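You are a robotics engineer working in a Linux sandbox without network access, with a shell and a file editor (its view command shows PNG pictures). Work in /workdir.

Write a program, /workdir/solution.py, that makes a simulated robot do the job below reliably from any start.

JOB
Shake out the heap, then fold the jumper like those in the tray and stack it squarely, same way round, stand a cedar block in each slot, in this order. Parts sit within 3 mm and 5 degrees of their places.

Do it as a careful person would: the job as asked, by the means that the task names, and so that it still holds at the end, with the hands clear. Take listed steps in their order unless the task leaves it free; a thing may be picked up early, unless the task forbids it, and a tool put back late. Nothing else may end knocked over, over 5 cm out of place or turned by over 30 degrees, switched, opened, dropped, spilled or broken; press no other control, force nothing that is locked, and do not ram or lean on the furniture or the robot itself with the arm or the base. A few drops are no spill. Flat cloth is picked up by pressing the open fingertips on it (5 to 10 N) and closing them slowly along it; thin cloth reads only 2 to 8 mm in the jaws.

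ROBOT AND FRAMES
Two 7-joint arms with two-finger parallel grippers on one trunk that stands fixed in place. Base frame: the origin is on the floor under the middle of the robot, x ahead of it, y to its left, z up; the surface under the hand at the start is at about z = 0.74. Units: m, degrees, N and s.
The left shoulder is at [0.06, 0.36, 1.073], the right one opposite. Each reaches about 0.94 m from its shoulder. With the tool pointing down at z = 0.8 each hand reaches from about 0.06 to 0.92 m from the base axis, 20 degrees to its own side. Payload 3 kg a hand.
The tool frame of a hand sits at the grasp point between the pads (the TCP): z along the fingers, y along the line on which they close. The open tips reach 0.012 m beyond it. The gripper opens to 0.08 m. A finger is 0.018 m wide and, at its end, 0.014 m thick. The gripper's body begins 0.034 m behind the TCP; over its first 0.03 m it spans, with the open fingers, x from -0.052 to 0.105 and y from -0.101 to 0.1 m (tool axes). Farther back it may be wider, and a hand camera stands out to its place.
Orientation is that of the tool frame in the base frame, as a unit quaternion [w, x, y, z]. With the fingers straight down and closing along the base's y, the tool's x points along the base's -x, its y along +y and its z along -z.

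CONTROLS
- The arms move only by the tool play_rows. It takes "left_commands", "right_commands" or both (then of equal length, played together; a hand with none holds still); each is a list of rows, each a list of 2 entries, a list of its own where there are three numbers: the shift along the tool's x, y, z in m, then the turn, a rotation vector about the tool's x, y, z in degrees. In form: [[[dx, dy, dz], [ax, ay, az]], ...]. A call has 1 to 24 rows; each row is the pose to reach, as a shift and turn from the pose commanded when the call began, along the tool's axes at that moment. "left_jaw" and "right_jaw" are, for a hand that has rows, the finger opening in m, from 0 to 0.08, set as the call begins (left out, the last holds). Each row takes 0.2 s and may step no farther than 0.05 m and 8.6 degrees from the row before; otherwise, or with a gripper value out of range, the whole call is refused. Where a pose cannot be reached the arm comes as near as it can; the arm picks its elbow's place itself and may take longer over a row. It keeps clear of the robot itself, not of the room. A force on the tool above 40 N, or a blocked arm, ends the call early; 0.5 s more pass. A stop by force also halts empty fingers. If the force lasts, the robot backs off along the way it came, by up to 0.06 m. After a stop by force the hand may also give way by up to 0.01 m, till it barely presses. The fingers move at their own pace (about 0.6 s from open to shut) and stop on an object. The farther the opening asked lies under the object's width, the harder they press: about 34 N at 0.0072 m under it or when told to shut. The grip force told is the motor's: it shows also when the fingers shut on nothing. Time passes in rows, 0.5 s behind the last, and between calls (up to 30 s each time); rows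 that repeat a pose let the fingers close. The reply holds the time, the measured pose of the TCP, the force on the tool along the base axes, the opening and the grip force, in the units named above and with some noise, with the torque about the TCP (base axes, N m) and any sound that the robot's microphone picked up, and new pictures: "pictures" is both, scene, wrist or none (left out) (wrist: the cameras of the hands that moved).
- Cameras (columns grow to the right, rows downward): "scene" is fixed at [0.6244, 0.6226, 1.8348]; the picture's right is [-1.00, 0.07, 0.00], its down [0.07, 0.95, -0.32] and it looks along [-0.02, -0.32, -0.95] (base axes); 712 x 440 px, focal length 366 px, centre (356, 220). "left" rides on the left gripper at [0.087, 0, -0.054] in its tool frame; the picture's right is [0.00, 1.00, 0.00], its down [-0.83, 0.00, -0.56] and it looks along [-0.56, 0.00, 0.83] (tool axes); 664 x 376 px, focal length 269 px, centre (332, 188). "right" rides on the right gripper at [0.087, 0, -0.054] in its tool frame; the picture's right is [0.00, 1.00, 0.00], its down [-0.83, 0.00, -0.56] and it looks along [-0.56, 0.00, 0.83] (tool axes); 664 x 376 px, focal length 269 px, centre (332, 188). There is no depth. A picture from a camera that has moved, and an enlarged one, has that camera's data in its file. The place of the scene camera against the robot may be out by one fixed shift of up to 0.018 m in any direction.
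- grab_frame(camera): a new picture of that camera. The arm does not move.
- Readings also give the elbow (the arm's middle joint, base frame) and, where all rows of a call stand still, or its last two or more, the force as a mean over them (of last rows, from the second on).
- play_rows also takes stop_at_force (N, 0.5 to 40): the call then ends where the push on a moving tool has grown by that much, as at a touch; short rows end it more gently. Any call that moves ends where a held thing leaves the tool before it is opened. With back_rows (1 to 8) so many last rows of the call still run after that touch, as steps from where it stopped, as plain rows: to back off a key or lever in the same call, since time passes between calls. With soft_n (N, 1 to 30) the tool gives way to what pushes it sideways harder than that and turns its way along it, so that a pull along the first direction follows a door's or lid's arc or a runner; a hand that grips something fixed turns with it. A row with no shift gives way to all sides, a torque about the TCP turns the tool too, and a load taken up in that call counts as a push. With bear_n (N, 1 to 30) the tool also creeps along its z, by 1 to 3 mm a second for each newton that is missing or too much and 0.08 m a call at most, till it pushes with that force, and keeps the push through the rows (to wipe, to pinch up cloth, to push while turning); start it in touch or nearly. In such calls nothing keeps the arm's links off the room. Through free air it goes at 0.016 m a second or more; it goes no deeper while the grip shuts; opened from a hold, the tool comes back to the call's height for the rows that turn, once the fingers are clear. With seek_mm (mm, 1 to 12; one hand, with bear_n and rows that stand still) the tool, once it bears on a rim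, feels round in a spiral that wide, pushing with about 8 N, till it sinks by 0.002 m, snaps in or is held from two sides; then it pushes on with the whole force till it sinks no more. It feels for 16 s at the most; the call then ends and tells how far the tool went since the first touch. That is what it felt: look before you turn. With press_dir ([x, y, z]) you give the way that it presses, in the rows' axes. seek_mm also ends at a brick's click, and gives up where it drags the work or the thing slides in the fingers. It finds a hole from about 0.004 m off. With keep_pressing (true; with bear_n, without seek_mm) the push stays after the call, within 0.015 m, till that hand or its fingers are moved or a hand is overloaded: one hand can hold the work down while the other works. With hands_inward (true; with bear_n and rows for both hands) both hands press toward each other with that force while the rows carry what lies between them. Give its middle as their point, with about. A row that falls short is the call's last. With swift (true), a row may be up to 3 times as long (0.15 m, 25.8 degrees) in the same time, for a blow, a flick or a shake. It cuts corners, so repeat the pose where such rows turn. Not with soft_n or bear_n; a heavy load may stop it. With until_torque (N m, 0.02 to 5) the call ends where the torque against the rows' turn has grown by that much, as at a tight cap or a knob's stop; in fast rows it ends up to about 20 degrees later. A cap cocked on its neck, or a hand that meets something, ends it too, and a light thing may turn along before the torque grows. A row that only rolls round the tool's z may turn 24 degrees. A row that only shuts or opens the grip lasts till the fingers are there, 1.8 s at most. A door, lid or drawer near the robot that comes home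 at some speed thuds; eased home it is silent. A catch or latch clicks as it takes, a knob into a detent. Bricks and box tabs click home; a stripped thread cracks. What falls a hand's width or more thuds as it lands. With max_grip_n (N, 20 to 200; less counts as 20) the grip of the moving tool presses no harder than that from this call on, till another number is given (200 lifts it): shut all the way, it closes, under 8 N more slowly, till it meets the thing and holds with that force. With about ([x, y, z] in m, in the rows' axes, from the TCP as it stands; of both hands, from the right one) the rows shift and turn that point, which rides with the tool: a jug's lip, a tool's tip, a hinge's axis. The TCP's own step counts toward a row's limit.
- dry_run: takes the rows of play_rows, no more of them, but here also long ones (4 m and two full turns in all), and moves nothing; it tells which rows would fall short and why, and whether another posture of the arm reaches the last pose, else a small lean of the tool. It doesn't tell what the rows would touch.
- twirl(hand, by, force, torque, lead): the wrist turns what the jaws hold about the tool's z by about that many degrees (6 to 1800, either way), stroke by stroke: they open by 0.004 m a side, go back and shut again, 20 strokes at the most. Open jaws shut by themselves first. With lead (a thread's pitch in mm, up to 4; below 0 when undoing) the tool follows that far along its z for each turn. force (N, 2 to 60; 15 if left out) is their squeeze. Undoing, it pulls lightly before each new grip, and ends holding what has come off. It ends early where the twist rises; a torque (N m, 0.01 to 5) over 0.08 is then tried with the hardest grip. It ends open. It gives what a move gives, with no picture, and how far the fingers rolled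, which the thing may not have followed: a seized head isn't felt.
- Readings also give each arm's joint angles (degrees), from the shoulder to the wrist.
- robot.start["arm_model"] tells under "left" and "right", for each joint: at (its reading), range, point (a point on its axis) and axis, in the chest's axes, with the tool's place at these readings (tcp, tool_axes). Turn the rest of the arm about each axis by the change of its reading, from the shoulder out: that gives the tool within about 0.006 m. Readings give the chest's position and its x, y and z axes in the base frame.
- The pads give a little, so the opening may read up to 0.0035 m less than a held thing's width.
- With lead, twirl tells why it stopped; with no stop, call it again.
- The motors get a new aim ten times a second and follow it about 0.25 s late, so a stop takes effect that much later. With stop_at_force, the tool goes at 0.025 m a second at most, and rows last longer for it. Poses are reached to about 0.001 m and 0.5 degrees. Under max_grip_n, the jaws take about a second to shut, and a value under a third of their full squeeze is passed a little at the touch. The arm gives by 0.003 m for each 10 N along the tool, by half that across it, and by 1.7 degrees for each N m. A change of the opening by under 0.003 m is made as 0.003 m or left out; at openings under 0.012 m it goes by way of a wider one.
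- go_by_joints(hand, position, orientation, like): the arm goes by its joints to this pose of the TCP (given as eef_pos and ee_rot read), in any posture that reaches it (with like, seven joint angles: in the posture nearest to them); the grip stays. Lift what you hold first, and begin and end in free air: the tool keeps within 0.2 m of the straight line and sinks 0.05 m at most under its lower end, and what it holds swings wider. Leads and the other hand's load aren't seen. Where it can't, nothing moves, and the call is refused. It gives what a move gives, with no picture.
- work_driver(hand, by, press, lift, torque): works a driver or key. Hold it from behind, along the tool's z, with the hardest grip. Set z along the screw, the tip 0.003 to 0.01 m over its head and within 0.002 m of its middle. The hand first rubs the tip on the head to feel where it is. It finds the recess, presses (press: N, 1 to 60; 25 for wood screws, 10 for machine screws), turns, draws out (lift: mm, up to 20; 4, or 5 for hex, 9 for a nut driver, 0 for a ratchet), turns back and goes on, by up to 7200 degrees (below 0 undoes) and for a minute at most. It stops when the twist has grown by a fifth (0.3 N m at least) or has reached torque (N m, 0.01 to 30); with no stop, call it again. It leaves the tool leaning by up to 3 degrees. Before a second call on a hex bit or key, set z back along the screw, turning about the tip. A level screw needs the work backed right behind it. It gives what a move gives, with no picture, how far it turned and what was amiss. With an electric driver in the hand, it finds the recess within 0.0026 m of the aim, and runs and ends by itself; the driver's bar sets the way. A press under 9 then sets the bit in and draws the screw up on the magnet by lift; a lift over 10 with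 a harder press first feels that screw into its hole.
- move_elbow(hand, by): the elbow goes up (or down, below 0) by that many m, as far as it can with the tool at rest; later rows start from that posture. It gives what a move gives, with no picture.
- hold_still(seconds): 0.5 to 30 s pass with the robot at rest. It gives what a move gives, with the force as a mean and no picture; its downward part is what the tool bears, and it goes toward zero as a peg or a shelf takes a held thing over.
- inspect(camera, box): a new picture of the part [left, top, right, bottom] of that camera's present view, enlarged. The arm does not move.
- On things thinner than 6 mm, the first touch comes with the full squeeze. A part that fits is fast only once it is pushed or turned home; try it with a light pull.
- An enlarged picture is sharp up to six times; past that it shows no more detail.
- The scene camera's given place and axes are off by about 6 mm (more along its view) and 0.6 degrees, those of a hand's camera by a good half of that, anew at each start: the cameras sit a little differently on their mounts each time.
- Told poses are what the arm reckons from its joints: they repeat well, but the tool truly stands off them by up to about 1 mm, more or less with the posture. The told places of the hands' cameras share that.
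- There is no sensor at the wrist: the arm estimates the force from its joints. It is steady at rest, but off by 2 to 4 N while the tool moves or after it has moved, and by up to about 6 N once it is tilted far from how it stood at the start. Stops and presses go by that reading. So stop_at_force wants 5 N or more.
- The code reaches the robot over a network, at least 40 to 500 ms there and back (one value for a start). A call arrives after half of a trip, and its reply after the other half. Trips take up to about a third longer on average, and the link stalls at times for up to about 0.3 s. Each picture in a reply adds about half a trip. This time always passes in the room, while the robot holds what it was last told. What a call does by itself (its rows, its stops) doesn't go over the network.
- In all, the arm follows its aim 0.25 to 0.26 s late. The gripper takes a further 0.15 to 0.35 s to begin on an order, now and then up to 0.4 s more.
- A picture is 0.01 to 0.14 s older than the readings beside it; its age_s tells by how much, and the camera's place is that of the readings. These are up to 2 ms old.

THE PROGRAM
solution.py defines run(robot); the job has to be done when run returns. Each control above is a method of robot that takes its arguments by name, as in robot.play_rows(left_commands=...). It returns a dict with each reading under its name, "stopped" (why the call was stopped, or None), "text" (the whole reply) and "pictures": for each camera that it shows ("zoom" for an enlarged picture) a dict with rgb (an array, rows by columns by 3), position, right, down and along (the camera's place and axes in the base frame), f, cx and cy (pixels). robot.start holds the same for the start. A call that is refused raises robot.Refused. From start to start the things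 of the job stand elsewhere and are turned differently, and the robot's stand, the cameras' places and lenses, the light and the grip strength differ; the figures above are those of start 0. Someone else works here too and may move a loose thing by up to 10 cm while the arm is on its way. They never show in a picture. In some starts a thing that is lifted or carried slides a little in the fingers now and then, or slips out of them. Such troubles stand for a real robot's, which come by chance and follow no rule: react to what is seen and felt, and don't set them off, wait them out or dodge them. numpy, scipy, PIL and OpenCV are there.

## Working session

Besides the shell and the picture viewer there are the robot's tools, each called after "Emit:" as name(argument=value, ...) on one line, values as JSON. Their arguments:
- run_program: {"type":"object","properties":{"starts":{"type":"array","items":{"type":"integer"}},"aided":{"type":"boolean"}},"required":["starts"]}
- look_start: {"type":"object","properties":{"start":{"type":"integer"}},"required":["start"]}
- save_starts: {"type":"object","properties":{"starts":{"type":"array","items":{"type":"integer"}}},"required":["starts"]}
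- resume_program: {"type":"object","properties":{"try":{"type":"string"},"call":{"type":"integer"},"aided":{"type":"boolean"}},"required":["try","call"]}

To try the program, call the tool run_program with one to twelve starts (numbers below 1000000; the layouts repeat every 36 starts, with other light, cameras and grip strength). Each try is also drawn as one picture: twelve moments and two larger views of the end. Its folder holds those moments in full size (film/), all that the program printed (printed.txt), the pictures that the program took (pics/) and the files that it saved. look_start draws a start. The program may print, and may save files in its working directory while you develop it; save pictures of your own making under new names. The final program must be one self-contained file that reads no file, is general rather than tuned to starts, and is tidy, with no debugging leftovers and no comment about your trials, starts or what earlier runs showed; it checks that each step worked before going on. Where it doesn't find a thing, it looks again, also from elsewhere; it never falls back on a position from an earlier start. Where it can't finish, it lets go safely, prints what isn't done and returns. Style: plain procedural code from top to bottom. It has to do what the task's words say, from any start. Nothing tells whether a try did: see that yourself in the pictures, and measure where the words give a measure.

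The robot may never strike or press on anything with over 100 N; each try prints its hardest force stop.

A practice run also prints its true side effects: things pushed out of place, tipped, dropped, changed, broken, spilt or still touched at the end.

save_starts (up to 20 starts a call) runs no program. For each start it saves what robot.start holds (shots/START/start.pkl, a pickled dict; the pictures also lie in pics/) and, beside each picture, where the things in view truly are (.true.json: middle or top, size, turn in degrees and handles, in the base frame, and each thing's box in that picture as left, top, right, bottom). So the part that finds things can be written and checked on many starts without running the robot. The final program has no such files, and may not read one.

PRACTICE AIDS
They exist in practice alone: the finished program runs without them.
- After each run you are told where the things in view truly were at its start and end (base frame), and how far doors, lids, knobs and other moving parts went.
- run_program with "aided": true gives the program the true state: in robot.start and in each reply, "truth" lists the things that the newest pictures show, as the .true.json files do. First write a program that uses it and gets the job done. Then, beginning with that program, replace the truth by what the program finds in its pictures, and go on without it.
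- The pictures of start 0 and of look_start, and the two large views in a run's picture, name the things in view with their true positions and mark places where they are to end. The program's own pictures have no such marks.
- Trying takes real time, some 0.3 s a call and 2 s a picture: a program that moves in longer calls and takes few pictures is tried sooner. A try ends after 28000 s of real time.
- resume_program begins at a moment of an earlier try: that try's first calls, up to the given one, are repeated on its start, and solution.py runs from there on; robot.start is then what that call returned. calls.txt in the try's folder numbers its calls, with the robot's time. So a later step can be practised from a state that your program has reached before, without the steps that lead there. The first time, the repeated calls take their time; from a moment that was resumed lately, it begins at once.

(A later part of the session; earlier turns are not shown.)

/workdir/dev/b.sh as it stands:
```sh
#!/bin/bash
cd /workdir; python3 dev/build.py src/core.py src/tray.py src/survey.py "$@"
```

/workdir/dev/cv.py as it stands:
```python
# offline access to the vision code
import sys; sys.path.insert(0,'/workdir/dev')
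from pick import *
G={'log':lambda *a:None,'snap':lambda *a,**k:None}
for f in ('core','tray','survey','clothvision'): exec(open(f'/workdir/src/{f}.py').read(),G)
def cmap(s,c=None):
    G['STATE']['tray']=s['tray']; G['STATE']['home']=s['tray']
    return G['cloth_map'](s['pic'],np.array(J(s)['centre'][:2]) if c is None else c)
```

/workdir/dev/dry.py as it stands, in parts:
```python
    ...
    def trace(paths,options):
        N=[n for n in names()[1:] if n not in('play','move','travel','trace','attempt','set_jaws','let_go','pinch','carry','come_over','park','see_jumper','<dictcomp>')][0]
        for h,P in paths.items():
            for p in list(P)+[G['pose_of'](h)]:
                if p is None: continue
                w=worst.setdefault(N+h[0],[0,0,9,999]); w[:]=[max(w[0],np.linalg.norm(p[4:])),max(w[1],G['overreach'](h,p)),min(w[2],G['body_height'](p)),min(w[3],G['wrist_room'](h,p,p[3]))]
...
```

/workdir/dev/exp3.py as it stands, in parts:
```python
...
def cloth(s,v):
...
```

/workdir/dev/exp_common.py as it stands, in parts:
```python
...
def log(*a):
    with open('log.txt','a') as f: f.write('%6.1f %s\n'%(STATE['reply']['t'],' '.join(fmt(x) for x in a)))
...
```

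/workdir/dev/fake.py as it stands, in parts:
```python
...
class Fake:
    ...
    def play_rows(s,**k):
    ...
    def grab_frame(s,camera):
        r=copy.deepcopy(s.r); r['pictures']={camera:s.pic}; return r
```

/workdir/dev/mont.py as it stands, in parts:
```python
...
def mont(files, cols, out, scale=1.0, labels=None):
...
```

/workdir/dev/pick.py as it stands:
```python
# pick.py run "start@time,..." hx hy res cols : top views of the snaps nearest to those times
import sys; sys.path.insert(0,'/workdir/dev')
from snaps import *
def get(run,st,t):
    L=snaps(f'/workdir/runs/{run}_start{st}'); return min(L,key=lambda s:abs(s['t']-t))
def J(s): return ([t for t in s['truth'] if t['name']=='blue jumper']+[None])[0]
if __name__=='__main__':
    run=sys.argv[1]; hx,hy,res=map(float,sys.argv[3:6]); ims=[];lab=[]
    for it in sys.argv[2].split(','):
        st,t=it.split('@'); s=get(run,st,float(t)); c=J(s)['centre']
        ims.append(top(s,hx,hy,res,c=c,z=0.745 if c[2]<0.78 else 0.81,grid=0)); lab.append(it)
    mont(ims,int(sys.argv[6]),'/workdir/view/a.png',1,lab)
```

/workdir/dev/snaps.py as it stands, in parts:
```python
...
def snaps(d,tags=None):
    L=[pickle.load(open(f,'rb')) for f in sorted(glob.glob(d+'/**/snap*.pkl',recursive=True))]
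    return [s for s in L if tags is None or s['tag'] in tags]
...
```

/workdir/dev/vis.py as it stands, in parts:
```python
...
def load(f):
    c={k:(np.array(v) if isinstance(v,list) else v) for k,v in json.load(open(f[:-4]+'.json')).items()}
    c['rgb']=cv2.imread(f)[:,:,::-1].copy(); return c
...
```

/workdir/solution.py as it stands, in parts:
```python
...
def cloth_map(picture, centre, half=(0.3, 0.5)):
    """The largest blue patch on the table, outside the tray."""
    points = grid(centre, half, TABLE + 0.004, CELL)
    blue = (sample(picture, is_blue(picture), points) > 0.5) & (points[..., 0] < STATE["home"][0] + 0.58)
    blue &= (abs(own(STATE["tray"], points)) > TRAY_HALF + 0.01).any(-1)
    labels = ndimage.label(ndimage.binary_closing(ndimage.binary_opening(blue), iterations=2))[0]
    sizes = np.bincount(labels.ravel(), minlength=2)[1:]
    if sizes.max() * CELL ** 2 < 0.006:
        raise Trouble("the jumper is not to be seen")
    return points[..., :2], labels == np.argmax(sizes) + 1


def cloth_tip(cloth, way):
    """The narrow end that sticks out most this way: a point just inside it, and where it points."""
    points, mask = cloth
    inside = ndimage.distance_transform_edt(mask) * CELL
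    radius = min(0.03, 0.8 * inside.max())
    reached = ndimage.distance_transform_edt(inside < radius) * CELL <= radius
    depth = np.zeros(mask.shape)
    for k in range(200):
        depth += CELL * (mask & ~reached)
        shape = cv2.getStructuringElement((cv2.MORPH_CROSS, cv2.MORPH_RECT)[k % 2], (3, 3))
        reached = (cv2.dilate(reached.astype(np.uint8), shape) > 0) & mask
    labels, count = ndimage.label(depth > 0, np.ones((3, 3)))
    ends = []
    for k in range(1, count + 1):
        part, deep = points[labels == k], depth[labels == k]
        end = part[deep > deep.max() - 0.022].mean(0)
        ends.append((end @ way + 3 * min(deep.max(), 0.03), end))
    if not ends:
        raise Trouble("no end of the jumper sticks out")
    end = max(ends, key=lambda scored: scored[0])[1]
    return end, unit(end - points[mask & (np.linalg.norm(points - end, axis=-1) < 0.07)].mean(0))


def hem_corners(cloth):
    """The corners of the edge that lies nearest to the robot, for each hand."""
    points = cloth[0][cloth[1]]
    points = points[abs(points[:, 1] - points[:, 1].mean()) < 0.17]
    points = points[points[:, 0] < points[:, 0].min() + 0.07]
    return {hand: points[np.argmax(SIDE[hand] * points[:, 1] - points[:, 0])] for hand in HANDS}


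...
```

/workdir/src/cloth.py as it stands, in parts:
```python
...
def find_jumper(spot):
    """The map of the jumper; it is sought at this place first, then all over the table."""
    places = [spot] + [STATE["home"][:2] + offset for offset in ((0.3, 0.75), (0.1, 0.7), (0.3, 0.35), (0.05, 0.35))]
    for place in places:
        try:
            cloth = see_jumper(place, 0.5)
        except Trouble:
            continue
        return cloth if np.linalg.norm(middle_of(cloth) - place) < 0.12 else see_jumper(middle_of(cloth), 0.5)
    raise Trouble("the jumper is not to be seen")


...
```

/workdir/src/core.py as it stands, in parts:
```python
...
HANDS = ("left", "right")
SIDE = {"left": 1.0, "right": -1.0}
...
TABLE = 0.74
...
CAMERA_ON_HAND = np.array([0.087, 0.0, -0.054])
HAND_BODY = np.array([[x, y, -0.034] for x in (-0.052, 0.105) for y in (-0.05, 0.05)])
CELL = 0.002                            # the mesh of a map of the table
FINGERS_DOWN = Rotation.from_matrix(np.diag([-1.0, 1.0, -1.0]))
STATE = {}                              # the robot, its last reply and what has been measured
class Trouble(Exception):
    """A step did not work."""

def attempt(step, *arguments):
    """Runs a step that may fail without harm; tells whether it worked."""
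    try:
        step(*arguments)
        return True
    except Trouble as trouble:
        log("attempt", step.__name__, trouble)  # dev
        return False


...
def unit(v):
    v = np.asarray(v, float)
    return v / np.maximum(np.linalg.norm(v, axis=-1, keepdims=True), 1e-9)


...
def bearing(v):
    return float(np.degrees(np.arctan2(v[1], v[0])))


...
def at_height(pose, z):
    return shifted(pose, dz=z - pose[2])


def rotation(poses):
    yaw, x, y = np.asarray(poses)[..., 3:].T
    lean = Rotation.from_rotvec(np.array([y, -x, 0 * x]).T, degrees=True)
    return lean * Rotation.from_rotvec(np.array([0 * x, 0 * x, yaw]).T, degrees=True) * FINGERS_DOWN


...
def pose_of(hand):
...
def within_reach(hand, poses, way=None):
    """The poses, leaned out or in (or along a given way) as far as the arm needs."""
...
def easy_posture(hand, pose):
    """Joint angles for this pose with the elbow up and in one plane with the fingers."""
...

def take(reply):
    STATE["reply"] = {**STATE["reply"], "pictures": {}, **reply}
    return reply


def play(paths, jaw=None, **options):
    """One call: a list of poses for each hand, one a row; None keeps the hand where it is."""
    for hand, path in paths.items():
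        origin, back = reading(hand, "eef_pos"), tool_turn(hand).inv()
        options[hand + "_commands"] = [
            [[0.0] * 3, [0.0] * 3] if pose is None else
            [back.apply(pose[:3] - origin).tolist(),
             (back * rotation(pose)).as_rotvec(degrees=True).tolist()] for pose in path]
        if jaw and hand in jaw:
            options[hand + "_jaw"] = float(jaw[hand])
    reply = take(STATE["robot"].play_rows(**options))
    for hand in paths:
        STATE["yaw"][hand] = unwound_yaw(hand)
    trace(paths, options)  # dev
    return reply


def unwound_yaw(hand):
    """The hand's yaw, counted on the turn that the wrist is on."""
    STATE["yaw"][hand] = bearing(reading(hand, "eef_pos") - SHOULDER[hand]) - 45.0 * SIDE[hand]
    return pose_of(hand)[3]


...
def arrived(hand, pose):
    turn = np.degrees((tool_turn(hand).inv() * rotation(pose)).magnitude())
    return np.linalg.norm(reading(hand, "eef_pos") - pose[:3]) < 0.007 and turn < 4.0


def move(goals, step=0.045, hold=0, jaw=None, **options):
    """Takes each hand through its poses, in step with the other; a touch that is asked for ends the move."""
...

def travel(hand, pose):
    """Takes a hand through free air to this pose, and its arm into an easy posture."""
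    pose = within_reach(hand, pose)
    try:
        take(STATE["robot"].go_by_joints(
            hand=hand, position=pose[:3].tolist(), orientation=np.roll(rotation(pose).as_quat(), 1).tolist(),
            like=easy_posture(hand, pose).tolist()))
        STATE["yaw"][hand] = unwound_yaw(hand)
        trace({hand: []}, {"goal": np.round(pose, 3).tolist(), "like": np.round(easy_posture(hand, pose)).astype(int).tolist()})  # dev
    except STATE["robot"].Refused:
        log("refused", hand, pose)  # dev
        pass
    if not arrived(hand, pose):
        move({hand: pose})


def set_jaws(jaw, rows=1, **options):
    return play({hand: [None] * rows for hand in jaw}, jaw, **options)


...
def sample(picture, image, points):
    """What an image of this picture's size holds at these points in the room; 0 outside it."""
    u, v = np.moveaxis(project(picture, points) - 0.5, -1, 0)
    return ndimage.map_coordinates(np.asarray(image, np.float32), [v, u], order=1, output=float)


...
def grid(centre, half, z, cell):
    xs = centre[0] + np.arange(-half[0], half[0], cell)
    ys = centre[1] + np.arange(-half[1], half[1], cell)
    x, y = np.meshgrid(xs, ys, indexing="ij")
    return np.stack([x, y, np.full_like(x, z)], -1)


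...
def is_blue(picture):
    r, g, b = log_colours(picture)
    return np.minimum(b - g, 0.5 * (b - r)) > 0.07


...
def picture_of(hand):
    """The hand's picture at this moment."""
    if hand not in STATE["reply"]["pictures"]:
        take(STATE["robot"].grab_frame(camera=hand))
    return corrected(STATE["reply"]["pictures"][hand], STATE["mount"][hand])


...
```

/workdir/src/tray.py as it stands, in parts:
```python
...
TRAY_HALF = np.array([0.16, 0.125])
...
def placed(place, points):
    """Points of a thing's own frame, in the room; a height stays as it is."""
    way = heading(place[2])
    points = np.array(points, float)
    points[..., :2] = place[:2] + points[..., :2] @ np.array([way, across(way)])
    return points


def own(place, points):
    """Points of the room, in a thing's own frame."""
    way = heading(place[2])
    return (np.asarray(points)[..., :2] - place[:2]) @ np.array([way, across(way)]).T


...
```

View /workdir/view/a.png

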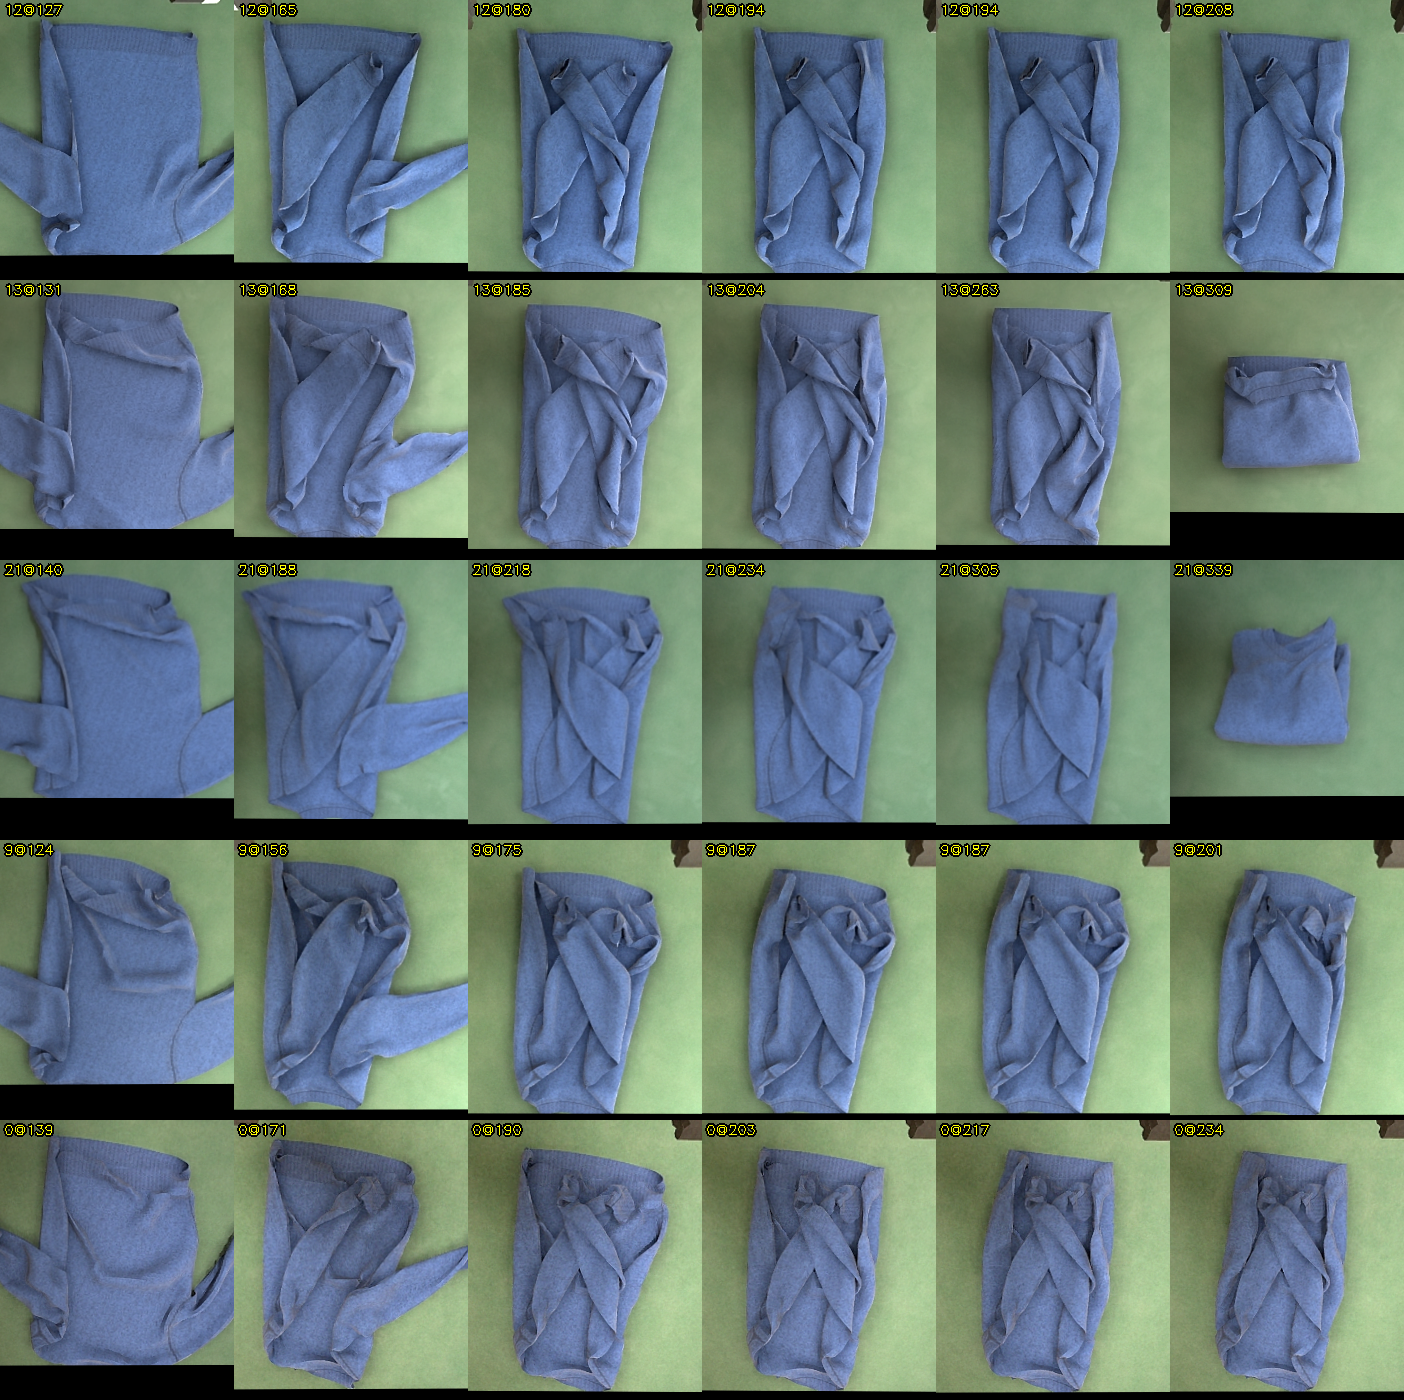

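```bash
cd /workdir && tail -12 runs/011_start21/trace.txt | cut -c1-420; echo; tail -14 runs/011_start13/trace.txt | cut -c1-330; cat runs/011_start21/printed.txt | tail -5; python3 - <<'E'
import pickle
d=pickle.load(open('/workdir/shots/21/start.pkl','rb'))
import numpy as np
for h in ('left','right'):
    m=d['arm_model'][h]
    for k in ('at','range','point','axis'): print(h,k,np.round(m[k],3).tolist())
E
```

```text
144  372.8 come_over<transfer<run n0 {'goal': [0.746, 0.016, 0.914, -90.0, 0.0, -13.0], 'like': [16, 47, 12, 73, 3, 55, -68]} | l [0.746, 0.015, 0.914, -90, 0, -13] F[0.3, -0.6, -0.6] w0.0795 q[15, 48, 14, 73, 2, 55, -68]  
145  374.9 move<pinch<transfer n4 {'left_jaw': 0.08, 'right_jaw': 0.08} | l [0.746, -0.035, 0.775, -90, 0, -13] F[0.8, -0.4, -0.6] w0.0795 q[20, 67, 13, 60, 0, 48, -65] | r [0.746, -0.179, 0.775, 90, 0, 13] F[-2.0, -1.0, 0.2] w0.0800 q[0, 52, 15, 88, 2, 39, -82]  
146  376.6 pinch<transfer<run n4 {'bear_n': 7} | l [0.746, -0.037, 0.763, -90, 0, -13] F[1.7, -0.3, 1.2] w0.0795 q[21, 68, 13, 58, 0, 48, -65] | r [0.747, -0.178, 0.768, 90, 0, 13] F[-0.1, -3.0, 0.7] w0.0800 q[0, 53, 15, 88, 2, 38, -82]  
147  378.3 pinch<transfer<run n4 {'bear_n': 7} | l [0.747, -0.038, 0.76, -90, 0, -13] F[0.5, 1.1, 5.1] w0.0798 q[21, 70, 13, 57, 0, 49, -65] | r [0.746, -0.176, 0.761, 90, 0, 13] F[-0.3, -1.9, 3.5] w0.0800 q[1, 54, 15, 87, 2, 38, -82]  
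148  380.0 pinch<transfer<run n4 {'bear_n': 7} | l [0.747, -0.038, 0.76, -90, 0, -13] F[1.2, 1.3, 7.2] w0.0795 q[21, 70, 13, 57, 0, 49, -65] | r [0.746, -0.176, 0.758, 90, 0, 13] F[-0.9, -2.4, 4.4] w0.0800 q[1, 54, 15, 87, 2, 38, -82]  
149  386.3 set_jaws<pinch<transfer n3 {'bear_n': 7, 'left_jaw': 0.0, 'right_jaw': 0.0} | l [0.747, -0.039, 0.76, -90, 0, -13] F[1.2, 0.7, 7.0] w0.0067 q[21, 70, 13, 57, 0, 48, -65] | r [0.747, -0.174, 0.757, 90, 0, 13] F[-2.9, -1.8, 7.0] w0.0064 q[1, 54, 15, 87, 2, 38, -82]  
150  390.2 move<transfer<run n11 {} | l [0.614, -0.035, 1.018, -90, 0, -13] F[0.9, 0.0, -1.7] w0.0067 q[17, 23, 19, 98, 4, 52, -59] | r [0.613, -0.18, 1.021, 90, 0, 13] F[-0.1, -0.8, -1.5] w0.0049 q[-8, 8, 23, 118, 12, 52, -82]  
151  394.6 move<transfer<run n20 {} | l [0.261, -0.328, 1.032, -90, 0, -16] F[1.2, -0.4, -1.1] w0.0064 q[50, 26, 27, 96, -9, 45, -12] | r [0.255, -0.477, 1.03, 90, 0, 16] F[-0.6, 0.6, 0.2] w0.0049 q[-31, -55, -10, 168, 5, 76, -127]  SHORT ['left hand out of reach, approached as far as the arm can: row 16 (row 16: the arm would meet the other arm; short by 0.005 m and 0.0 degrees)']
152  396.3 move<transfer<run n16 {} | l [0.26, -0.329, 1.023, -90, 0, -16] F[0.4, -1.4, -1.9] w0.0064 q[50, 27, 26, 97, -10, 44, -11] | r [0.256, -0.479, 1.012, 90, 0, 20] F[-1.7, -0.6, 0.6] w0.0049 q[-29, -52, -14, 169, 5, 74, -129]  SHORT ['left hand out of reach, approached as far as the arm can: row 1 (row 1: the arm would meet the other arm; short by 0.011 m and 0.0 degrees)']
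153  397.6 move<transfer<run n15 {} | l [0.26, -0.329, 1.019, -90, 0, -16] F[0.7, -0.1, -1.9] w0.0064 q[50, 27, 26, 97, -10, 43, -11] | r [0.256, -0.479, 0.996, 90, 0, 24] F[-1.5, -0.3, -1.6] w0.0049 q[-28, -48, -17, 169, 6, 72, -131]  SHORT ['left hand out of reach, approached as far as the arm can: row 1 (row 1: the arm would meet the other arm; short by 0.016 m and 0.0 degrees)']
154  398.7 move<transfer<run n15 {} | l [0.26, -0.329, 1.019, -90, 0, -16] F[0.5, -1.0, -2.1] w0.0064 q[50, 27, 26, 97, -10, 43, -11] | r [0.256, -0.479, 0.986, 90, 0, 26] F[-1.2, -0.8, 1.0] w0.0049 q[-26, -46, -21, 169, 6, 71, -132]  SHORT ['left hand out of reach, approached as far as the arm can: row 1 (row 1: the arm would meet the other arm; short by 0.02 m and 0.0 degrees)']
155  400.1 move<transfer<run n15 {} | l [0.259, -0.33, 1.001, -90, 0, -16] F[1.0, 0.0, -1.5] w0.0064 q[51, 28, 26, 98, -11, 42, -11] | r [0.257, -0.48, 0.972, 90, 0, 30] F[-0.7, -0.6, 1.9] w0.0049 q[-25, -41, -24, 169, 7, 70, -134]  SHORT ['left hand out of reach, approached as far as the arm can: row 2 (row 2: the arm would meet the other arm; short by 0.021 m and 0.0 degrees)']

134  321.2 come_over<transfer<run n0 {'goal': [0.635, -0.002, 0.914, 90.0, 0.0, 13.0], 'like': [16, 31, 16, 103, 5, 41, -65]} | r [0.634, -0.002, 0.913, 90, 0, 13] F[-1.0, 0.3, 0.4] w0.0799 q[15, 31, 17, 103, 4, 41, -64]  
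135  323.7 move<pinch<transfer n4 {'left_jaw': 0.045, 'right_jaw': 0.045} | l [0.634, 0.192, 0.775, -90, 0, -13] F[1.1, -0.2, -2.1] w0.0451 q[-4, 38, 18, 117, 4, 24, -84] | r [0.635, 0.048, 0.776, 90, 0, 13] F[0.2, 0.1, 0.6] w0.0451 q[21, 50, 14, 94, 0, 31, -60]  
136  325.3 pinch<transfer<run n4 {'bear_n': 7} | l [0.634, 0.19, 0.765, -90, 0, -13] F[0.4, 1.5, 3.8] w0.0451 q[-3, 39, 18, 117, 4, 23, -83] | r [0.636, 0.05, 0.766, 90, 0, 13] F[-0.1, -0.1, 2.2] w0.0451 q[21, 51, 14, 93, 0, 30, -60]  
137  327.0 pinch<transfer<run n4 {'bear_n': 7} | l [0.635, 0.189, 0.764, -90, 0, -13] F[-0.4, 3.1, 5.9] w0.0448 q[-3, 39, 18, 116, 4, 23, -83] | r [0.636, 0.051, 0.763, 90, 1, 13] F[-0.4, -0.8, 4.4] w0.0451 q[22, 51, 14, 93, 0, 30, -60]  
138  329.2 set_jaws<pinch<transfer n3 {'bear_n': 7, 'left_jaw': 0.0, 'right_jaw': 0.0} | l [0.636, 0.189, 0.765, -90, 0, -13] F[1.8, 1.1, 7.6] w0.0076 q[-3, 39, 18, 116, 4, 23, -84] | r [0.636, 0.052, 0.763, 90, 1, 13] F[0.6, 0.7, 7.0] w0.0054 q[21, 52, 14, 93, 0, 30, -60]  
139  332.3 move<transfer<run n11 {} | l [0.776, 0.191, 1.019, -90, 0, -13] F[0.0, 2.0, -2.4] w0.0073 q[-3, 37, 18, 76, 2, 66, -79] | r [0.776, 0.048, 1.019, 75, 5, 21] F[-0.9, -0.6, -0.1] w0.0054 q[18, 51, 16, 56, 5, 60, -51]  
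140  337.4 move<transfer<run n21 {} | l [0.603, -0.283, 1.032, -76, 7, -25] F[-0.5, 0.9, -0.6] w0.0073 q[36, 49, 20, 60, -4, 50, -27] | r [0.606, -0.432, 1.031, 90, 0, 16] F[0.1, -0.6, 0.0] w0.0054 q[-22, 5, 10, 119, 17, 61, -110]  
141  341.9 move<transfer<run n16 {} | l [0.431, -0.287, 0.826, -90, 0, -16] F[3.1, -0.4, 5.0] w0.0073 q[43, 49, 19, 90, -10, 30, -28] | r [0.43, -0.434, 0.824, 90, 0, 16] F[1.8, 0.7, 3.0] w0.0054 q[-23, 6, 10, 155, 34, 26, -135]  
142  344.2 set_jaws<let_go<transfer n1 {'left_jaw': 0.045, 'right_jaw': 0.045} | l [0.43, -0.287, 0.826, -90, 0, -16] F[-2.0, -0.5, 0.6] w0.0451 q[43, 49, 19, 90, -10, 30, -27] | r [0.429, -0.434, 0.824, 90, 0, 16] F[0.0, -0.4, 0.9] w0.0454 q[-23, 6, 10, 156, 34, 26, -135]  
143  345.6 move<let_go<transfer n3 {} | l [0.43, -0.287, 0.874, -90, 0, -16] F[0.0, 0.7, -0.7] w0.0454 q[42, 44, 20, 91, -9, 34, -28] | r [0.43, -0.434, 0.873, 90, 0, 16] F[0.5, -1.1, -0.8] w0.0454 q[-23, -3, 9, 157, 29, 34, -129]  
144  347.6 move<transfer<run n2 {} | l [0.43, -0.287, 0.949, -90, 0, -16] F[-0.2, 1.1, 0.0] w0.0454 q[40, 38, 22, 90, -7, 41, -28] | r [0.431, -0.435, 0.95, 90, 0, 16] F[0.0, -0.8, 0.8] w0.0454 q[-24, -16, 8, 155, 23, 48, -124]  
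145  351.9 park<transfer<run n0 {'goal': [0.4, 0.66, 1.1, 0.0, 0.0, 0.0], 'like': [-41, -17, 0, 133, 0, 64, -41]} | l [0.4, 0.66, 1.1, 0, 0, 0] F[-0.2, 1.1, -0.7] w0.0454 q[-42, -18, 0, 133, 0, 64, -42]  
146  356.3 move<look<transfer n14 {'pictures': 'wrist', 'right_jaw': 0.08} | r [0.562, -0.358, 0.955, 0, -24, 0] F[1.8, -1.0, -0.2] w0.0799 q[-17, 15, 18, 115, -4, 75, 3]  
147  360.0 move<look<transfer n13 {'pictures': 'wrist', 'right_jaw': 0.08} | r [0.506, -0.301, 0.906, 90, 0, -24] F[0.8, -0.6, 1.0] w0.0799 q[-11, 4, 25, 141, -35, 47, -50]  
  File "solution.py", line 244, in move
    raise Trouble("an arm cannot follow its way")
<run_path>.Trouble: an arm cannot follow its way

t 400.1 real 2939
left at [36.79, 21.91, 7.82, 99.21, -3.35, 59.05, 45.83]
left range [[-164.0, 164.0], [-99.0, 99.0], [-164.0, 164.0], [6.0, 174.0], [-164.0, 164.0], [-33.0, 179.0], [-209.0, 119.0]]
left point [[0.06, 0.36, 0.0], [0.06, 0.36, 0.0], [0.154, 0.289, 0.293], [0.208, 0.235, 0.263], [0.471, -0.028, 0.136], [0.471, -0.028, 0.136], [0.532, -0.091, 0.029]]
left axis [[0.0, 0.0, -1.0], [0.599, 0.801, 0.0], [-0.299, 0.224, -0.928], [0.694, 0.718, -0.051], [-0.598, 0.615, 0.513], [0.717, 0.697, -0.001], [-0.0, 0.001, 1.0]]
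right at [-72.05, -16.28, 0.52, 147.99, 0.24, 48.26, -71.86]
right range [[-164.0, 164.0], [-99.0, 99.0], [-164.0, 164.0], [6.0, 174.0], [-164.0, 164.0], [-33.0, 179.0], [-209.0, 119.0]]
right point [[0.06, -0.36, 0.0], [0.06, -0.36, 0.0], [0.033, -0.276, 0.303], [0.058, -0.351, 0.326], [0.165, -0.675, 0.132], [0.165, -0.675, 0.132], [0.193, -0.759, 0.026]]
right axis [[0.0, 0.0, 1.0], [0.951, 0.308, 0.0], [-0.086, 0.267, 0.96], [0.949, 0.316, -0.002], [0.235, -0.709, -0.666], [0.95, 0.314, 0.001], [0.001, -0.0, -1.0]]
```

```bash
cd /workdir && cat > tmp/t4.py <<'E'
import sys; sys.path.insert(0,'/workdir/dev')
from cv import *
ims=[];lab=[]
for st in '12 13 21 9 0 2 15 22 17'.split():
    L=snaps(f'/workdir/runs/011_start{st}')
    for i,s in enumerate(L):
        if s['tag']!='shake_out': continue
        try: cl=cmap(L[i-1])
        except Exception: continue
        P=cl[0][cl[1]]; c=P[np.argmin(P[:,0])]; c=np.array([c[0]+0.03,J(s)['centre'][1]])
        ims.append(top(s,0.06,0.11,0.0008,c=c,grid=0)); lab.append('%s@%d'%(st,s['t']))
mont(ims,5,'/workdir/view/a.png',1,lab)
E
python3 tmp/t4.py
```

```text
(no output)
```

View /workdir/view/a.png

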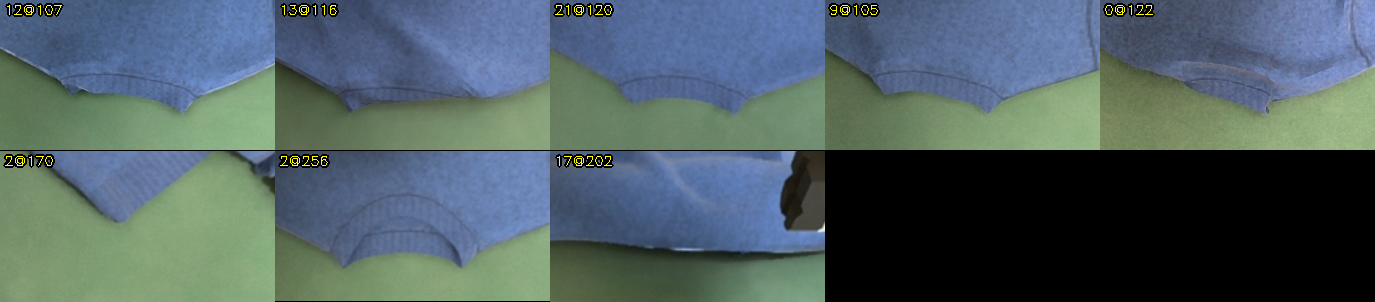

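```bash
cd /workdir && cp -r src tmp/src_011 && python3 - <<'E'
import re
p='src/core.py'; t=open(p).read()
t=t.replace('''HAND_BODY = np.array([[x, y, -0.034] for x in (-0.052, 0.105) for y in (-0.05, 0.05)])
''','''HAND_BODY = np.array([[x, side * y, -0.034] for x, y in ((-0.052, 0.05), (-0.025, 0.1), (0.025, 0.1), (0.105, 0.05))
                      for side in (-1, 1)])
''')
t=t.replace('''def attempt(step, *arguments):
    """Runs a step that may fail without harm; tells whether it worked."""
    try:
        step(*arguments)
        return True
    except Trouble as trouble:
        log("attempt", step.__name__, trouble)  # dev
        return False
''','''class Missed(Trouble):
    """The fingers shut on nothing."""


def attempt(step, *arguments):
    """Runs a step that may fail without harm; tells whether it worked."""
    try:
        step(*arguments)
        return True
    except Trouble as trouble:
        log("attempt", step.__name__, trouble)  # dev
        return False


def insist(step, *arguments):
    """Runs a step, and twice more if the fingers miss."""
    for _ in range(2):
        try:
            return step(*arguments)
        except Missed:
            log("missed", step.__name__)  # dev
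            continue
    return step(*arguments)
''')
t=t.replace('''def take(reply):
    STATE["reply"] = {**STATE["reply"], "pictures": {}, **reply}
    return reply
''','''def call(control, **arguments):
    """Calls one of the robot's controls and keeps its reply."""
    try:
        reply = getattr(STATE["robot"], control)(**arguments)
    except STATE["robot"].Refused as refusal:
        raise Trouble("the robot refuses: %s" % refusal) from None
    STATE["reply"] = {**STATE["reply"], "pictures": {}, **reply}
    return reply
''')
t=t.replace('''take(STATE["robot"].play_rows(**options))''','''call("play_rows", **options)''')
t=t.replace('''take(STATE["robot"].grab_frame(camera=hand))''','''call("grab_frame", camera=hand)''')
a=t.index('def travel'); b=t.index('def set_jaws')
t=t[:a]+'''def swing(hand, pose):
    """Takes a hand to this pose by its joints, and the arm into an easy posture."""
    call("go_by_joints", hand=hand, position=pose[:3].tolist(),
         orientation=np.roll(rotation(pose).as_quat(), 1).tolist(), like=easy_posture(hand, pose).tolist())
    STATE["yaw"][hand] = unwound_yaw(hand)
    trace({hand: []}, {"goal": np.round(pose, 3).tolist()})  # dev


def travel(hand, pose):
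    """Takes a hand up from the table and through free air to this pose."""
    if pose_of(hand)[2] < 0.89:
        move({hand: at_height(pose_of(hand), 0.9)})
    pose = within_reach(hand, pose)
    if not (attempt(swing, hand, pose) and arrived(hand, pose)):
        move({hand: pose})


'''+t[b:]
open(p,'w').write(t)
E
cat > src/clothvision.py <<'E'
# ---------------------------------------------------------------- seeing the jumper
# The jumper's own x runs from its collar to its hem. A map is a grid of points and a mask.

LENGTH = 0.353
BODY_LINES = [((0.012, 0.07), (0.04, 0.135)), ((0.19, 0.147), (0.29, 0.136)), ((LENGTH, 0.07), (LENGTH, 0.003))]


def cloth_map(picture, centre, half=(0.3, 0.5)):
    """The largest blue patch on the table, outside the tray."""
    points = grid(centre, half, TABLE + 0.004, CELL)
    blue = (sample(picture, is_blue(picture), points) > 0.5) & (points[..., 0] < STATE["home"][0] + 0.58)
    blue &= (abs(own(STATE["tray"], points)) > TRAY_HALF + 0.01).any(-1)
    labels = ndimage.label(ndimage.binary_closing(ndimage.binary_opening(blue), iterations=2))[0]
    sizes = np.bincount(labels.ravel(), minlength=2)[1:]
    if sizes.max() * CELL ** 2 < 0.006:
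        raise Trouble("the jumper is not to be seen")
    return points[..., :2], labels == np.argmax(sizes) + 1


def covered(cloth):
    return cloth[0][cloth[1]]


def cloth_tip(cloth, way):
    """The narrow end that sticks out most this way: a point just inside it, and where it points."""
    points, mask = cloth
    inside = ndimage.distance_transform_edt(mask) * CELL
    radius = min(0.03, 0.8 * inside.max())
    reached = ndimage.distance_transform_edt(inside < radius) * CELL <= radius
    depth = np.zeros(mask.shape)
    for k in range(200):
        depth += CELL * (mask & ~reached)
        shape = cv2.getStructuringElement((cv2.MORPH_CROSS, cv2.MORPH_RECT)[k % 2], (3, 3))
        reached = (cv2.dilate(reached.astype(np.uint8), shape) > 0) & mask
    labels, count = ndimage.label(depth > 0, np.ones((3, 3)))
    ends = []
    for k in range(1, count + 1):
        part, deep = points[labels == k], depth[labels == k]
        end = part[deep > deep.max() - 0.022].mean(0)
        ends.append((end @ way + 3 * min(deep.max(), 0.03), end))
    if not ends:
        raise Trouble("no end of the jumper sticks out")
    end = max(ends, key=lambda scored: scored[0])[1]
    return end, unit(end - points[mask & (np.linalg.norm(points - end, axis=-1) < 0.07)].mean(0))


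def hem_corners(cloth):
    """The corners of the edge that lies nearest to the robot, for each hand."""
    points = covered(cloth)
    points = points[abs(points[:, 1] - points[:, 1].mean()) < 0.17]
    points = points[points[:, 0] < points[:, 0].min() + 0.07]
    return {hand: points[np.argmax(SIDE[hand] * points[:, 1] - points[:, 0])] for hand in HANDS}


def fit_body(cloth, guess):
    """The place of the flat jumper, and how far its shoulder, flank and hem on each side are from the cloth's edge."""
    points, mask = cloth
    distance = (ndimage.distance_transform_edt(~mask) - ndimage.distance_transform_edt(mask)) * CELL
    half = np.concatenate([np.linspace(a, b, 12) for a, b in BODY_LINES])

    def misfit(place):
        cells = (placed(place, np.concatenate([half, half * [1, -1]])) - points[0, 0]) / CELL
        return ndimage.map_coordinates(distance, cells.T, order=1, mode="nearest")

    for tolerance in (0.02, 0.006):
        guess = least_squares(misfit, guess, loss="cauchy", f_scale=tolerance, x_scale=[0.01, 0.01, 3.0]).x
    return guess, abs(misfit(guess)).reshape(2, 3, 12).mean(-1)


def front_seam(picture, collar, z, reach):
    """How clearly the deep seam of the collar's front shows near a place, and how far from that place."""
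    grey = np.log(picture["rgb"].astype(np.float32).sum(-1) + 10.0)
    angles = np.radians(np.linspace(-55, 55, 45))
    radii = 0.05 + np.array([-0.003, -0.0025, -0.002, -0.0005, 0.0, 0.0005, 0.002, 0.0025, 0.003])
    rays = np.stack([np.cos(angles), np.sin(angles), 0 * angles], -1)[:, None] * radii[:, None]
    shifts = grid((0.0, 0.0), (reach, reach), z, 0.0012).reshape(-1, 3)
    shades = sample(picture, grey, placed(collar, rays + shifts[:, None, None])).reshape(len(shifts), -1, 3, 3).mean(-1)
    dips = np.percentile(np.minimum(shades[..., 0], shades[..., 2]) - shades[..., 1], 35, axis=1)
    return dips.max(), shifts[np.argmax(dips), :2]


def edge_at(cloth, place, side, u):
    """How far the cloth reaches to one side of a place's middle line, at this distance along it."""
    points = own(place, covered(cloth))
    return np.max(side * points[abs(points[:, 0] - u) < 0.008, 1], initial=0.0)


def near_edge(cloth, place, v):
    """Where along a place the cloth begins, at this distance from its middle line."""
    points = own(place, covered(cloth))
    return np.min(points[abs(points[:, 1] - v) < 0.008, 0], initial=points[:, 0].max())


def middle_line(cloth, turn):
    """The place of the near end of the folded cloth's middle line, and the cloth's length."""
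    place = np.r_[covered(cloth).mean(0), turn]
    points = own(place, covered(cloth))
    low, high = np.percentile(points[:, 0], [0.2, 99.8])
    near, far = (points[abs(points[:, 0] - low - share * (high - low)) < 0.04].mean(0) for share in (0.25, 0.78))
    way = unit(far - near)
    return np.r_[placed(place, near + way * (low - near[0])), turn + bearing(way)], high - low


def widths(cloth, place, length):
    """The widths of the folded cloth along its middle line."""
    return np.array([edge_at(cloth, place, 1.0, u) + edge_at(cloth, place, -1.0, u)
                     for u in np.arange(0.045, length - 0.02, 0.015)])
E
cat > tmp/t5.py <<'E'
import sys; sys.path.insert(0,'/workdir/dev')
from cv import *
import time
for st in '12 13 21 9 0 2 15 22 17 1 28 34'.split():
    L=snaps(f'/workdir/runs/011_start{st}')
    for i,s in enumerate(L):
        if s['tag']!='see_jumper': continue
        nxt=L[i+1]['tag'] if i+1<len(L) else ''
        if nxt!='shake_out' and (st,round(s['t'])) not in (('22',109),('22',110),('22',374),('22',375),('17',116),('17',117),('15',100),('15',101)): continue
        try: cl=cmap(s)
        except Exception as e: print(st,s['t'],e); continue
        P=G['covered'](cl); B=P[abs(P[:,1]-P[:,1].mean())<0.1]
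        g=np.r_[B[:,0].max()-0.353,P[:,1].mean(),0]
        pl,e=G['fit_body'](cl,g); t0=time.time()
        seam=G['front_seam'](L[i+1]['pic'],pl,0.744,0.02) if nxt=='shake_out' else None
        print(st,round(s['t']),np.round(pl,3),np.round(1000*e).astype(int).tolist(),seam and (round(seam[0],4),np.round(seam[1],4)),round(time.time()-t0,2))
E
python3 tmp/t5.py
```

```text
12 105 [ 0.394  0.167 -3.046] [[1, 5, 2], [5, 3, 2]] (np.float64(-0.0085), array([0.01  , 0.0016])) 0.08
13 114 [ 0.448  0.182 -4.253] [[4, 3, 6], [10, 3, 4]] (np.float64(-0.0085), array([-0.0152,  0.0148])) 0.06
21 118 [ 0.406 -0.071 -8.882] [[4, 3, 3], [3, 5, 3]] (np.float64(-0.0054), array([ 0.004, -0.014])) 0.05
9 103 [  0.412   0.218 -12.706] [[3, 4, 3], [3, 8, 4]] (np.float64(-0.0046), array([ 0.016 , -0.0188])) 0.05
0 120 [  0.374   0.396 -13.043] [[10, 2, 3], [3, 12, 1]] (np.float64(-0.0127), array([-0.0116, -0.0032])) 0.05
2 168 [ 0.509 -0.04  18.449] [[104, 14, 7], [22, 13, 28]] (np.float64(-0.0012), array([ 0.016 , -0.0176])) 0.05
2 255 [ 0.361  0.129 -9.647] [[6, 2, 3], [11, 4, 6]] (np.float64(-0.0099), array([ 0.0016, -0.002 ])) 0.05
15 100 [ 0.395  0.212 -2.116] [[7, 4, 3], [3, 5, 2]] None 0.0
22 109 [ 0.401  0.19  -6.582] [[1, 4, 2], [4, 3, 2]] None 0.0
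22 374 [ 0.378  0.175 -3.88 ] [[7, 4, 4], [7, 2, 4]] None 0.0
17 116 [0.444 0.164 7.641] [[24, 5, 1], [9, 3, 1]] None 0.0
17 200 [ 0.413  0.215 -5.72 ] [[122, 3, 2], [129, 10, 2]] (np.float64(-0.0039), array([-0.0116, -0.0116])) 0.06
1 117 [ 0.432  0.182 -9.158] [[79, 3, 2], [23, 8, 4]] (np.float64(-0.0066), array([0.0004, 0.0028])) 0.05
28 106 [0.407 0.045 1.863] [[63, 4, 1], [9, 3, 1]] (np.float64(-0.004), array([-0.0176,  0.016 ])) 0.08
34 236 [ 0.357  0.31  -4.644] [[116, 2, 2], [86, 4, 2]] (np.float64(-0.0095), array([0.0184, 0.0124])) 0.06
```

```bash
cd /workdir && python3 - <<'E'
p='src/clothvision.py'; t=open(p).read()
a=t.index('def front_seam'); b=t.index('def edge_at')
t=t[:a]+'''def front_seam(picture, collar, z):
    """How clearly the deep seam of the collar's front shows, traced as a thin dark bow."""
    grey = np.log(picture["rgb"].astype(np.float32).sum(-1) + 10.0)
    v, u = np.meshgrid(np.arange(-0.034, 0.0341, 0.001), np.arange(0.03, 0.07, 0.0005), indexing="ij")
    shades = sample(picture, grey, placed(collar, np.stack([u - v ** 2 / 0.11, v, z + 0 * v], -1)))
    shades = ndimage.gaussian_filter(shades, (1.5, 0.8))
    dips = np.minimum(np.minimum(shades[:, :-10], shades[:, 10:]) - shades[:, 5:-5], 0.03)
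    best = dips[0]
    for row in dips[1:]:
        best = row + np.maximum(best, ndimage.maximum_filter1d(best, 3) - 0.008)
    return best.max() / len(dips)


'''+t[b:]
open(p,'w').write(t)
E
cat > tmp/t6.py <<'E'
import sys; sys.path.insert(0,'/workdir/dev')
from cv import *
import time
for st in '12 13 21 9 0 2 15 22 17 1 28 34'.split():
    L=snaps(f'/workdir/runs/011_start{st}')
    for i,s in enumerate(L):
        nxt=L[i+1]['tag'] if i+1<len(L) else ''
        if s['tag']=='find_tray' and i in(2,3):
            tr=L[5]['tray']; pl=np.r_[G['placed'](tr,(0.062,0.0)),180]
            print('   pile',st,round(G['front_seam'](s['pic'],pl,0.799),4),end='')
        if s['tag']!='see_jumper' or nxt!='shake_out': continue
        cl=cmap(s)
        P=G['covered'](cl); B=P[abs(P[:,1]-P[:,1].mean())<0.1]
        g=np.r_[B[:,0].max()-0.353,P[:,1].mean(),0]
        pl,e=G['fit_body'](cl,g); t0=time.time()
        print('\n',st,round(s['t']),e[:,0].max().round(3),[round(G['front_seam'](L[i+1]['pic'],pl+d,0.744),4) for d in ([0,0,0],[0.008,0,0],[-0.008,0,0],[0,0.012,0],[0,-0.012,0])],round(G['front_seam'](s['pic'],pl,0.744),4))
E
python3 tmp/t6.py; ls runs/008_start2 runs/005_start3 runs/006_start3 | head -70 | tr '\n' ' '
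```

```text
   pile 12 0.0159   pile 12 0.0184
 12 105 0.005 [np.float64(0.0144), np.float64(0.0148), np.float64(0.0151), np.float64(0.0145), np.float64(0.0155)] 0.0141
   pile 13 0.0193   pile 13 0.0119
 13 114 0.01 [np.float64(0.0097), np.float64(0.0079), np.float64(0.0095), np.float64(0.0122), np.float64(0.009)] 0.0063
   pile 21 0.017   pile 21 0.0165
 21 118 0.004 [np.float64(0.0111), np.float64(0.0117), np.float64(0.0105), np.float64(0.0092), np.float64(0.0115)] 0.0089
   pile 9 0.0139   pile 9 0.0202
 9 103 0.003 [np.float64(0.018), np.float64(0.0141), np.float64(0.0173), np.float64(0.0135), np.float64(0.0169)] 0.0122
   pile 0 0.0151   pile 0 0.013
 0 120 0.01 [np.float64(0.0162), np.float64(0.0159), np.float64(0.0153), np.float64(0.0163), np.float64(0.0185)] 0.0114
   pile 2 0.0154   pile 2 0.0139
 2 168 0.104 [np.float64(0.0029), np.float64(0.0028), np.float64(0.0021), np.float64(0.0024), np.float64(0.0037)] 0.002

 2 255 0.011 [np.float64(0.0108), np.float64(0.007), np.float64(0.0113), np.float64(0.009), np.float64(0.0134)] 0.0068
   pile 15 0.0172   pile 15 0.0179   pile 22 0.0172   pile 22 0.0175   pile 17 0.0035   pile 17 0.0208
 17 200 0.129 [np.float64(0.0007), np.float64(0.0008), np.float64(0.0007), np.float64(-0.0), np.float64(0.001)] 0.0012
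   pile 1 0.0164   pile 1 0.0156
 1 117 0.079 [np.float64(0.0066), np.float64(0.0072), np.float64(0.008), np.float64(0.0083), np.float64(0.004)] 0.0049
   pile 28 0.0159   pile 28 0.0191
 28 106 0.063 [np.float64(0.0146), np.float64(0.015), np.float64(0.005), np.float64(0.0076), np.float64(0.0118)] 0.0063
   pile 34 0.0197   pile 34 0.0143
 34 236 0.116 [np.float64(0.0097), np.float64(0.0099), np.float64(0.0104), np.float64(0.012), np.float64(0.0065)] 0.0063
runs/005_start3: calls.txt film film.png pics printed.txt solution.py  runs/006_start3: calls.txt film film.png log.txt pics printed.txt snap01_shut.pkl snap02_drape.pkl snap03_shut.pkl snap04_laid.pkl snap05_laid.pkl snap06_A.pkl snap07_shut.pkl snap08_shut.pkl snap09_laid.pkl snap10_laid.pkl snap11_F.pkl snap12_collar.pkl solution.py  runs/008_start2: calls.txt film film.png log.txt pics printed.txt solution.py trace.txt 
```

```bash
cd /workdir && cat > tmp/t7.py <<'E'
import sys; sys.path.insert(0,'/workdir/dev')
from cv import *
ims=[];lab=[]
def rect(pic,pl,z):
    u,v=np.meshgrid(np.arange(-0.03,0.09,0.0004),np.arange(-0.085,0.085,0.0004),indexing='ij')
    g=G['sample'](pic,np.log(pic['rgb'].astype(np.float32).sum(-1)+10),G['placed'](pl,np.stack([u,v,z+0*u],-1)))
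    g=g-G['ndimage'].gaussian_filter(g,15); im=np.clip(128+g*900,0,255).astype(np.uint8); im=cv2.cvtColor(im,8)
    for uu in (0,0.05): cv2.line(im,(0,int((uu+0.03)/0.0004)),(20,int((uu+0.03)/0.0004)),(0,0,255))
    cv2.line(im,(212,0),(212,15),(0,0,255)); return im
for st,t in (('2',256),('12',107),('9',105)):
    L=snaps(f'/workdir/runs/011_start{st}'); i=np.argmin([abs(s['t']-t) for s in L]); s=L[i-1]
    cl=cmap(s); P=G['covered'](cl); B=P[abs(P[:,1]-P[:,1].mean())<0.1]
    pl,e=G['fit_body'](cl,np.r_[B[:,0].max()-0.353,P[:,1].mean(),0])
    ims.append(rect(L[i]['pic'],pl,0.744)); lab.append(st)
for st in ('2','12','17'):
    L=snaps(f'/workdir/runs/011_start{st}'); tr=L[5]['tray']; ims.append(rect(L[3]['pic'],np.r_[G['placed'](tr,(0.062,0.0)),180],0.799)); lab.append('pile'+st)
for tag in ('end','end2'):
    s=snaps('/workdir/runs/011_start13',[tag])[0]; ims.append(rect(s['pic'],np.r_[G['placed'](s['tray'],(0.062,0.0)),180],0.815)); lab.append(tag)
mont(ims,3,'/workdir/view/a.png',1,lab)
E
python3 tmp/t7.py
```

```text
(no output)
```

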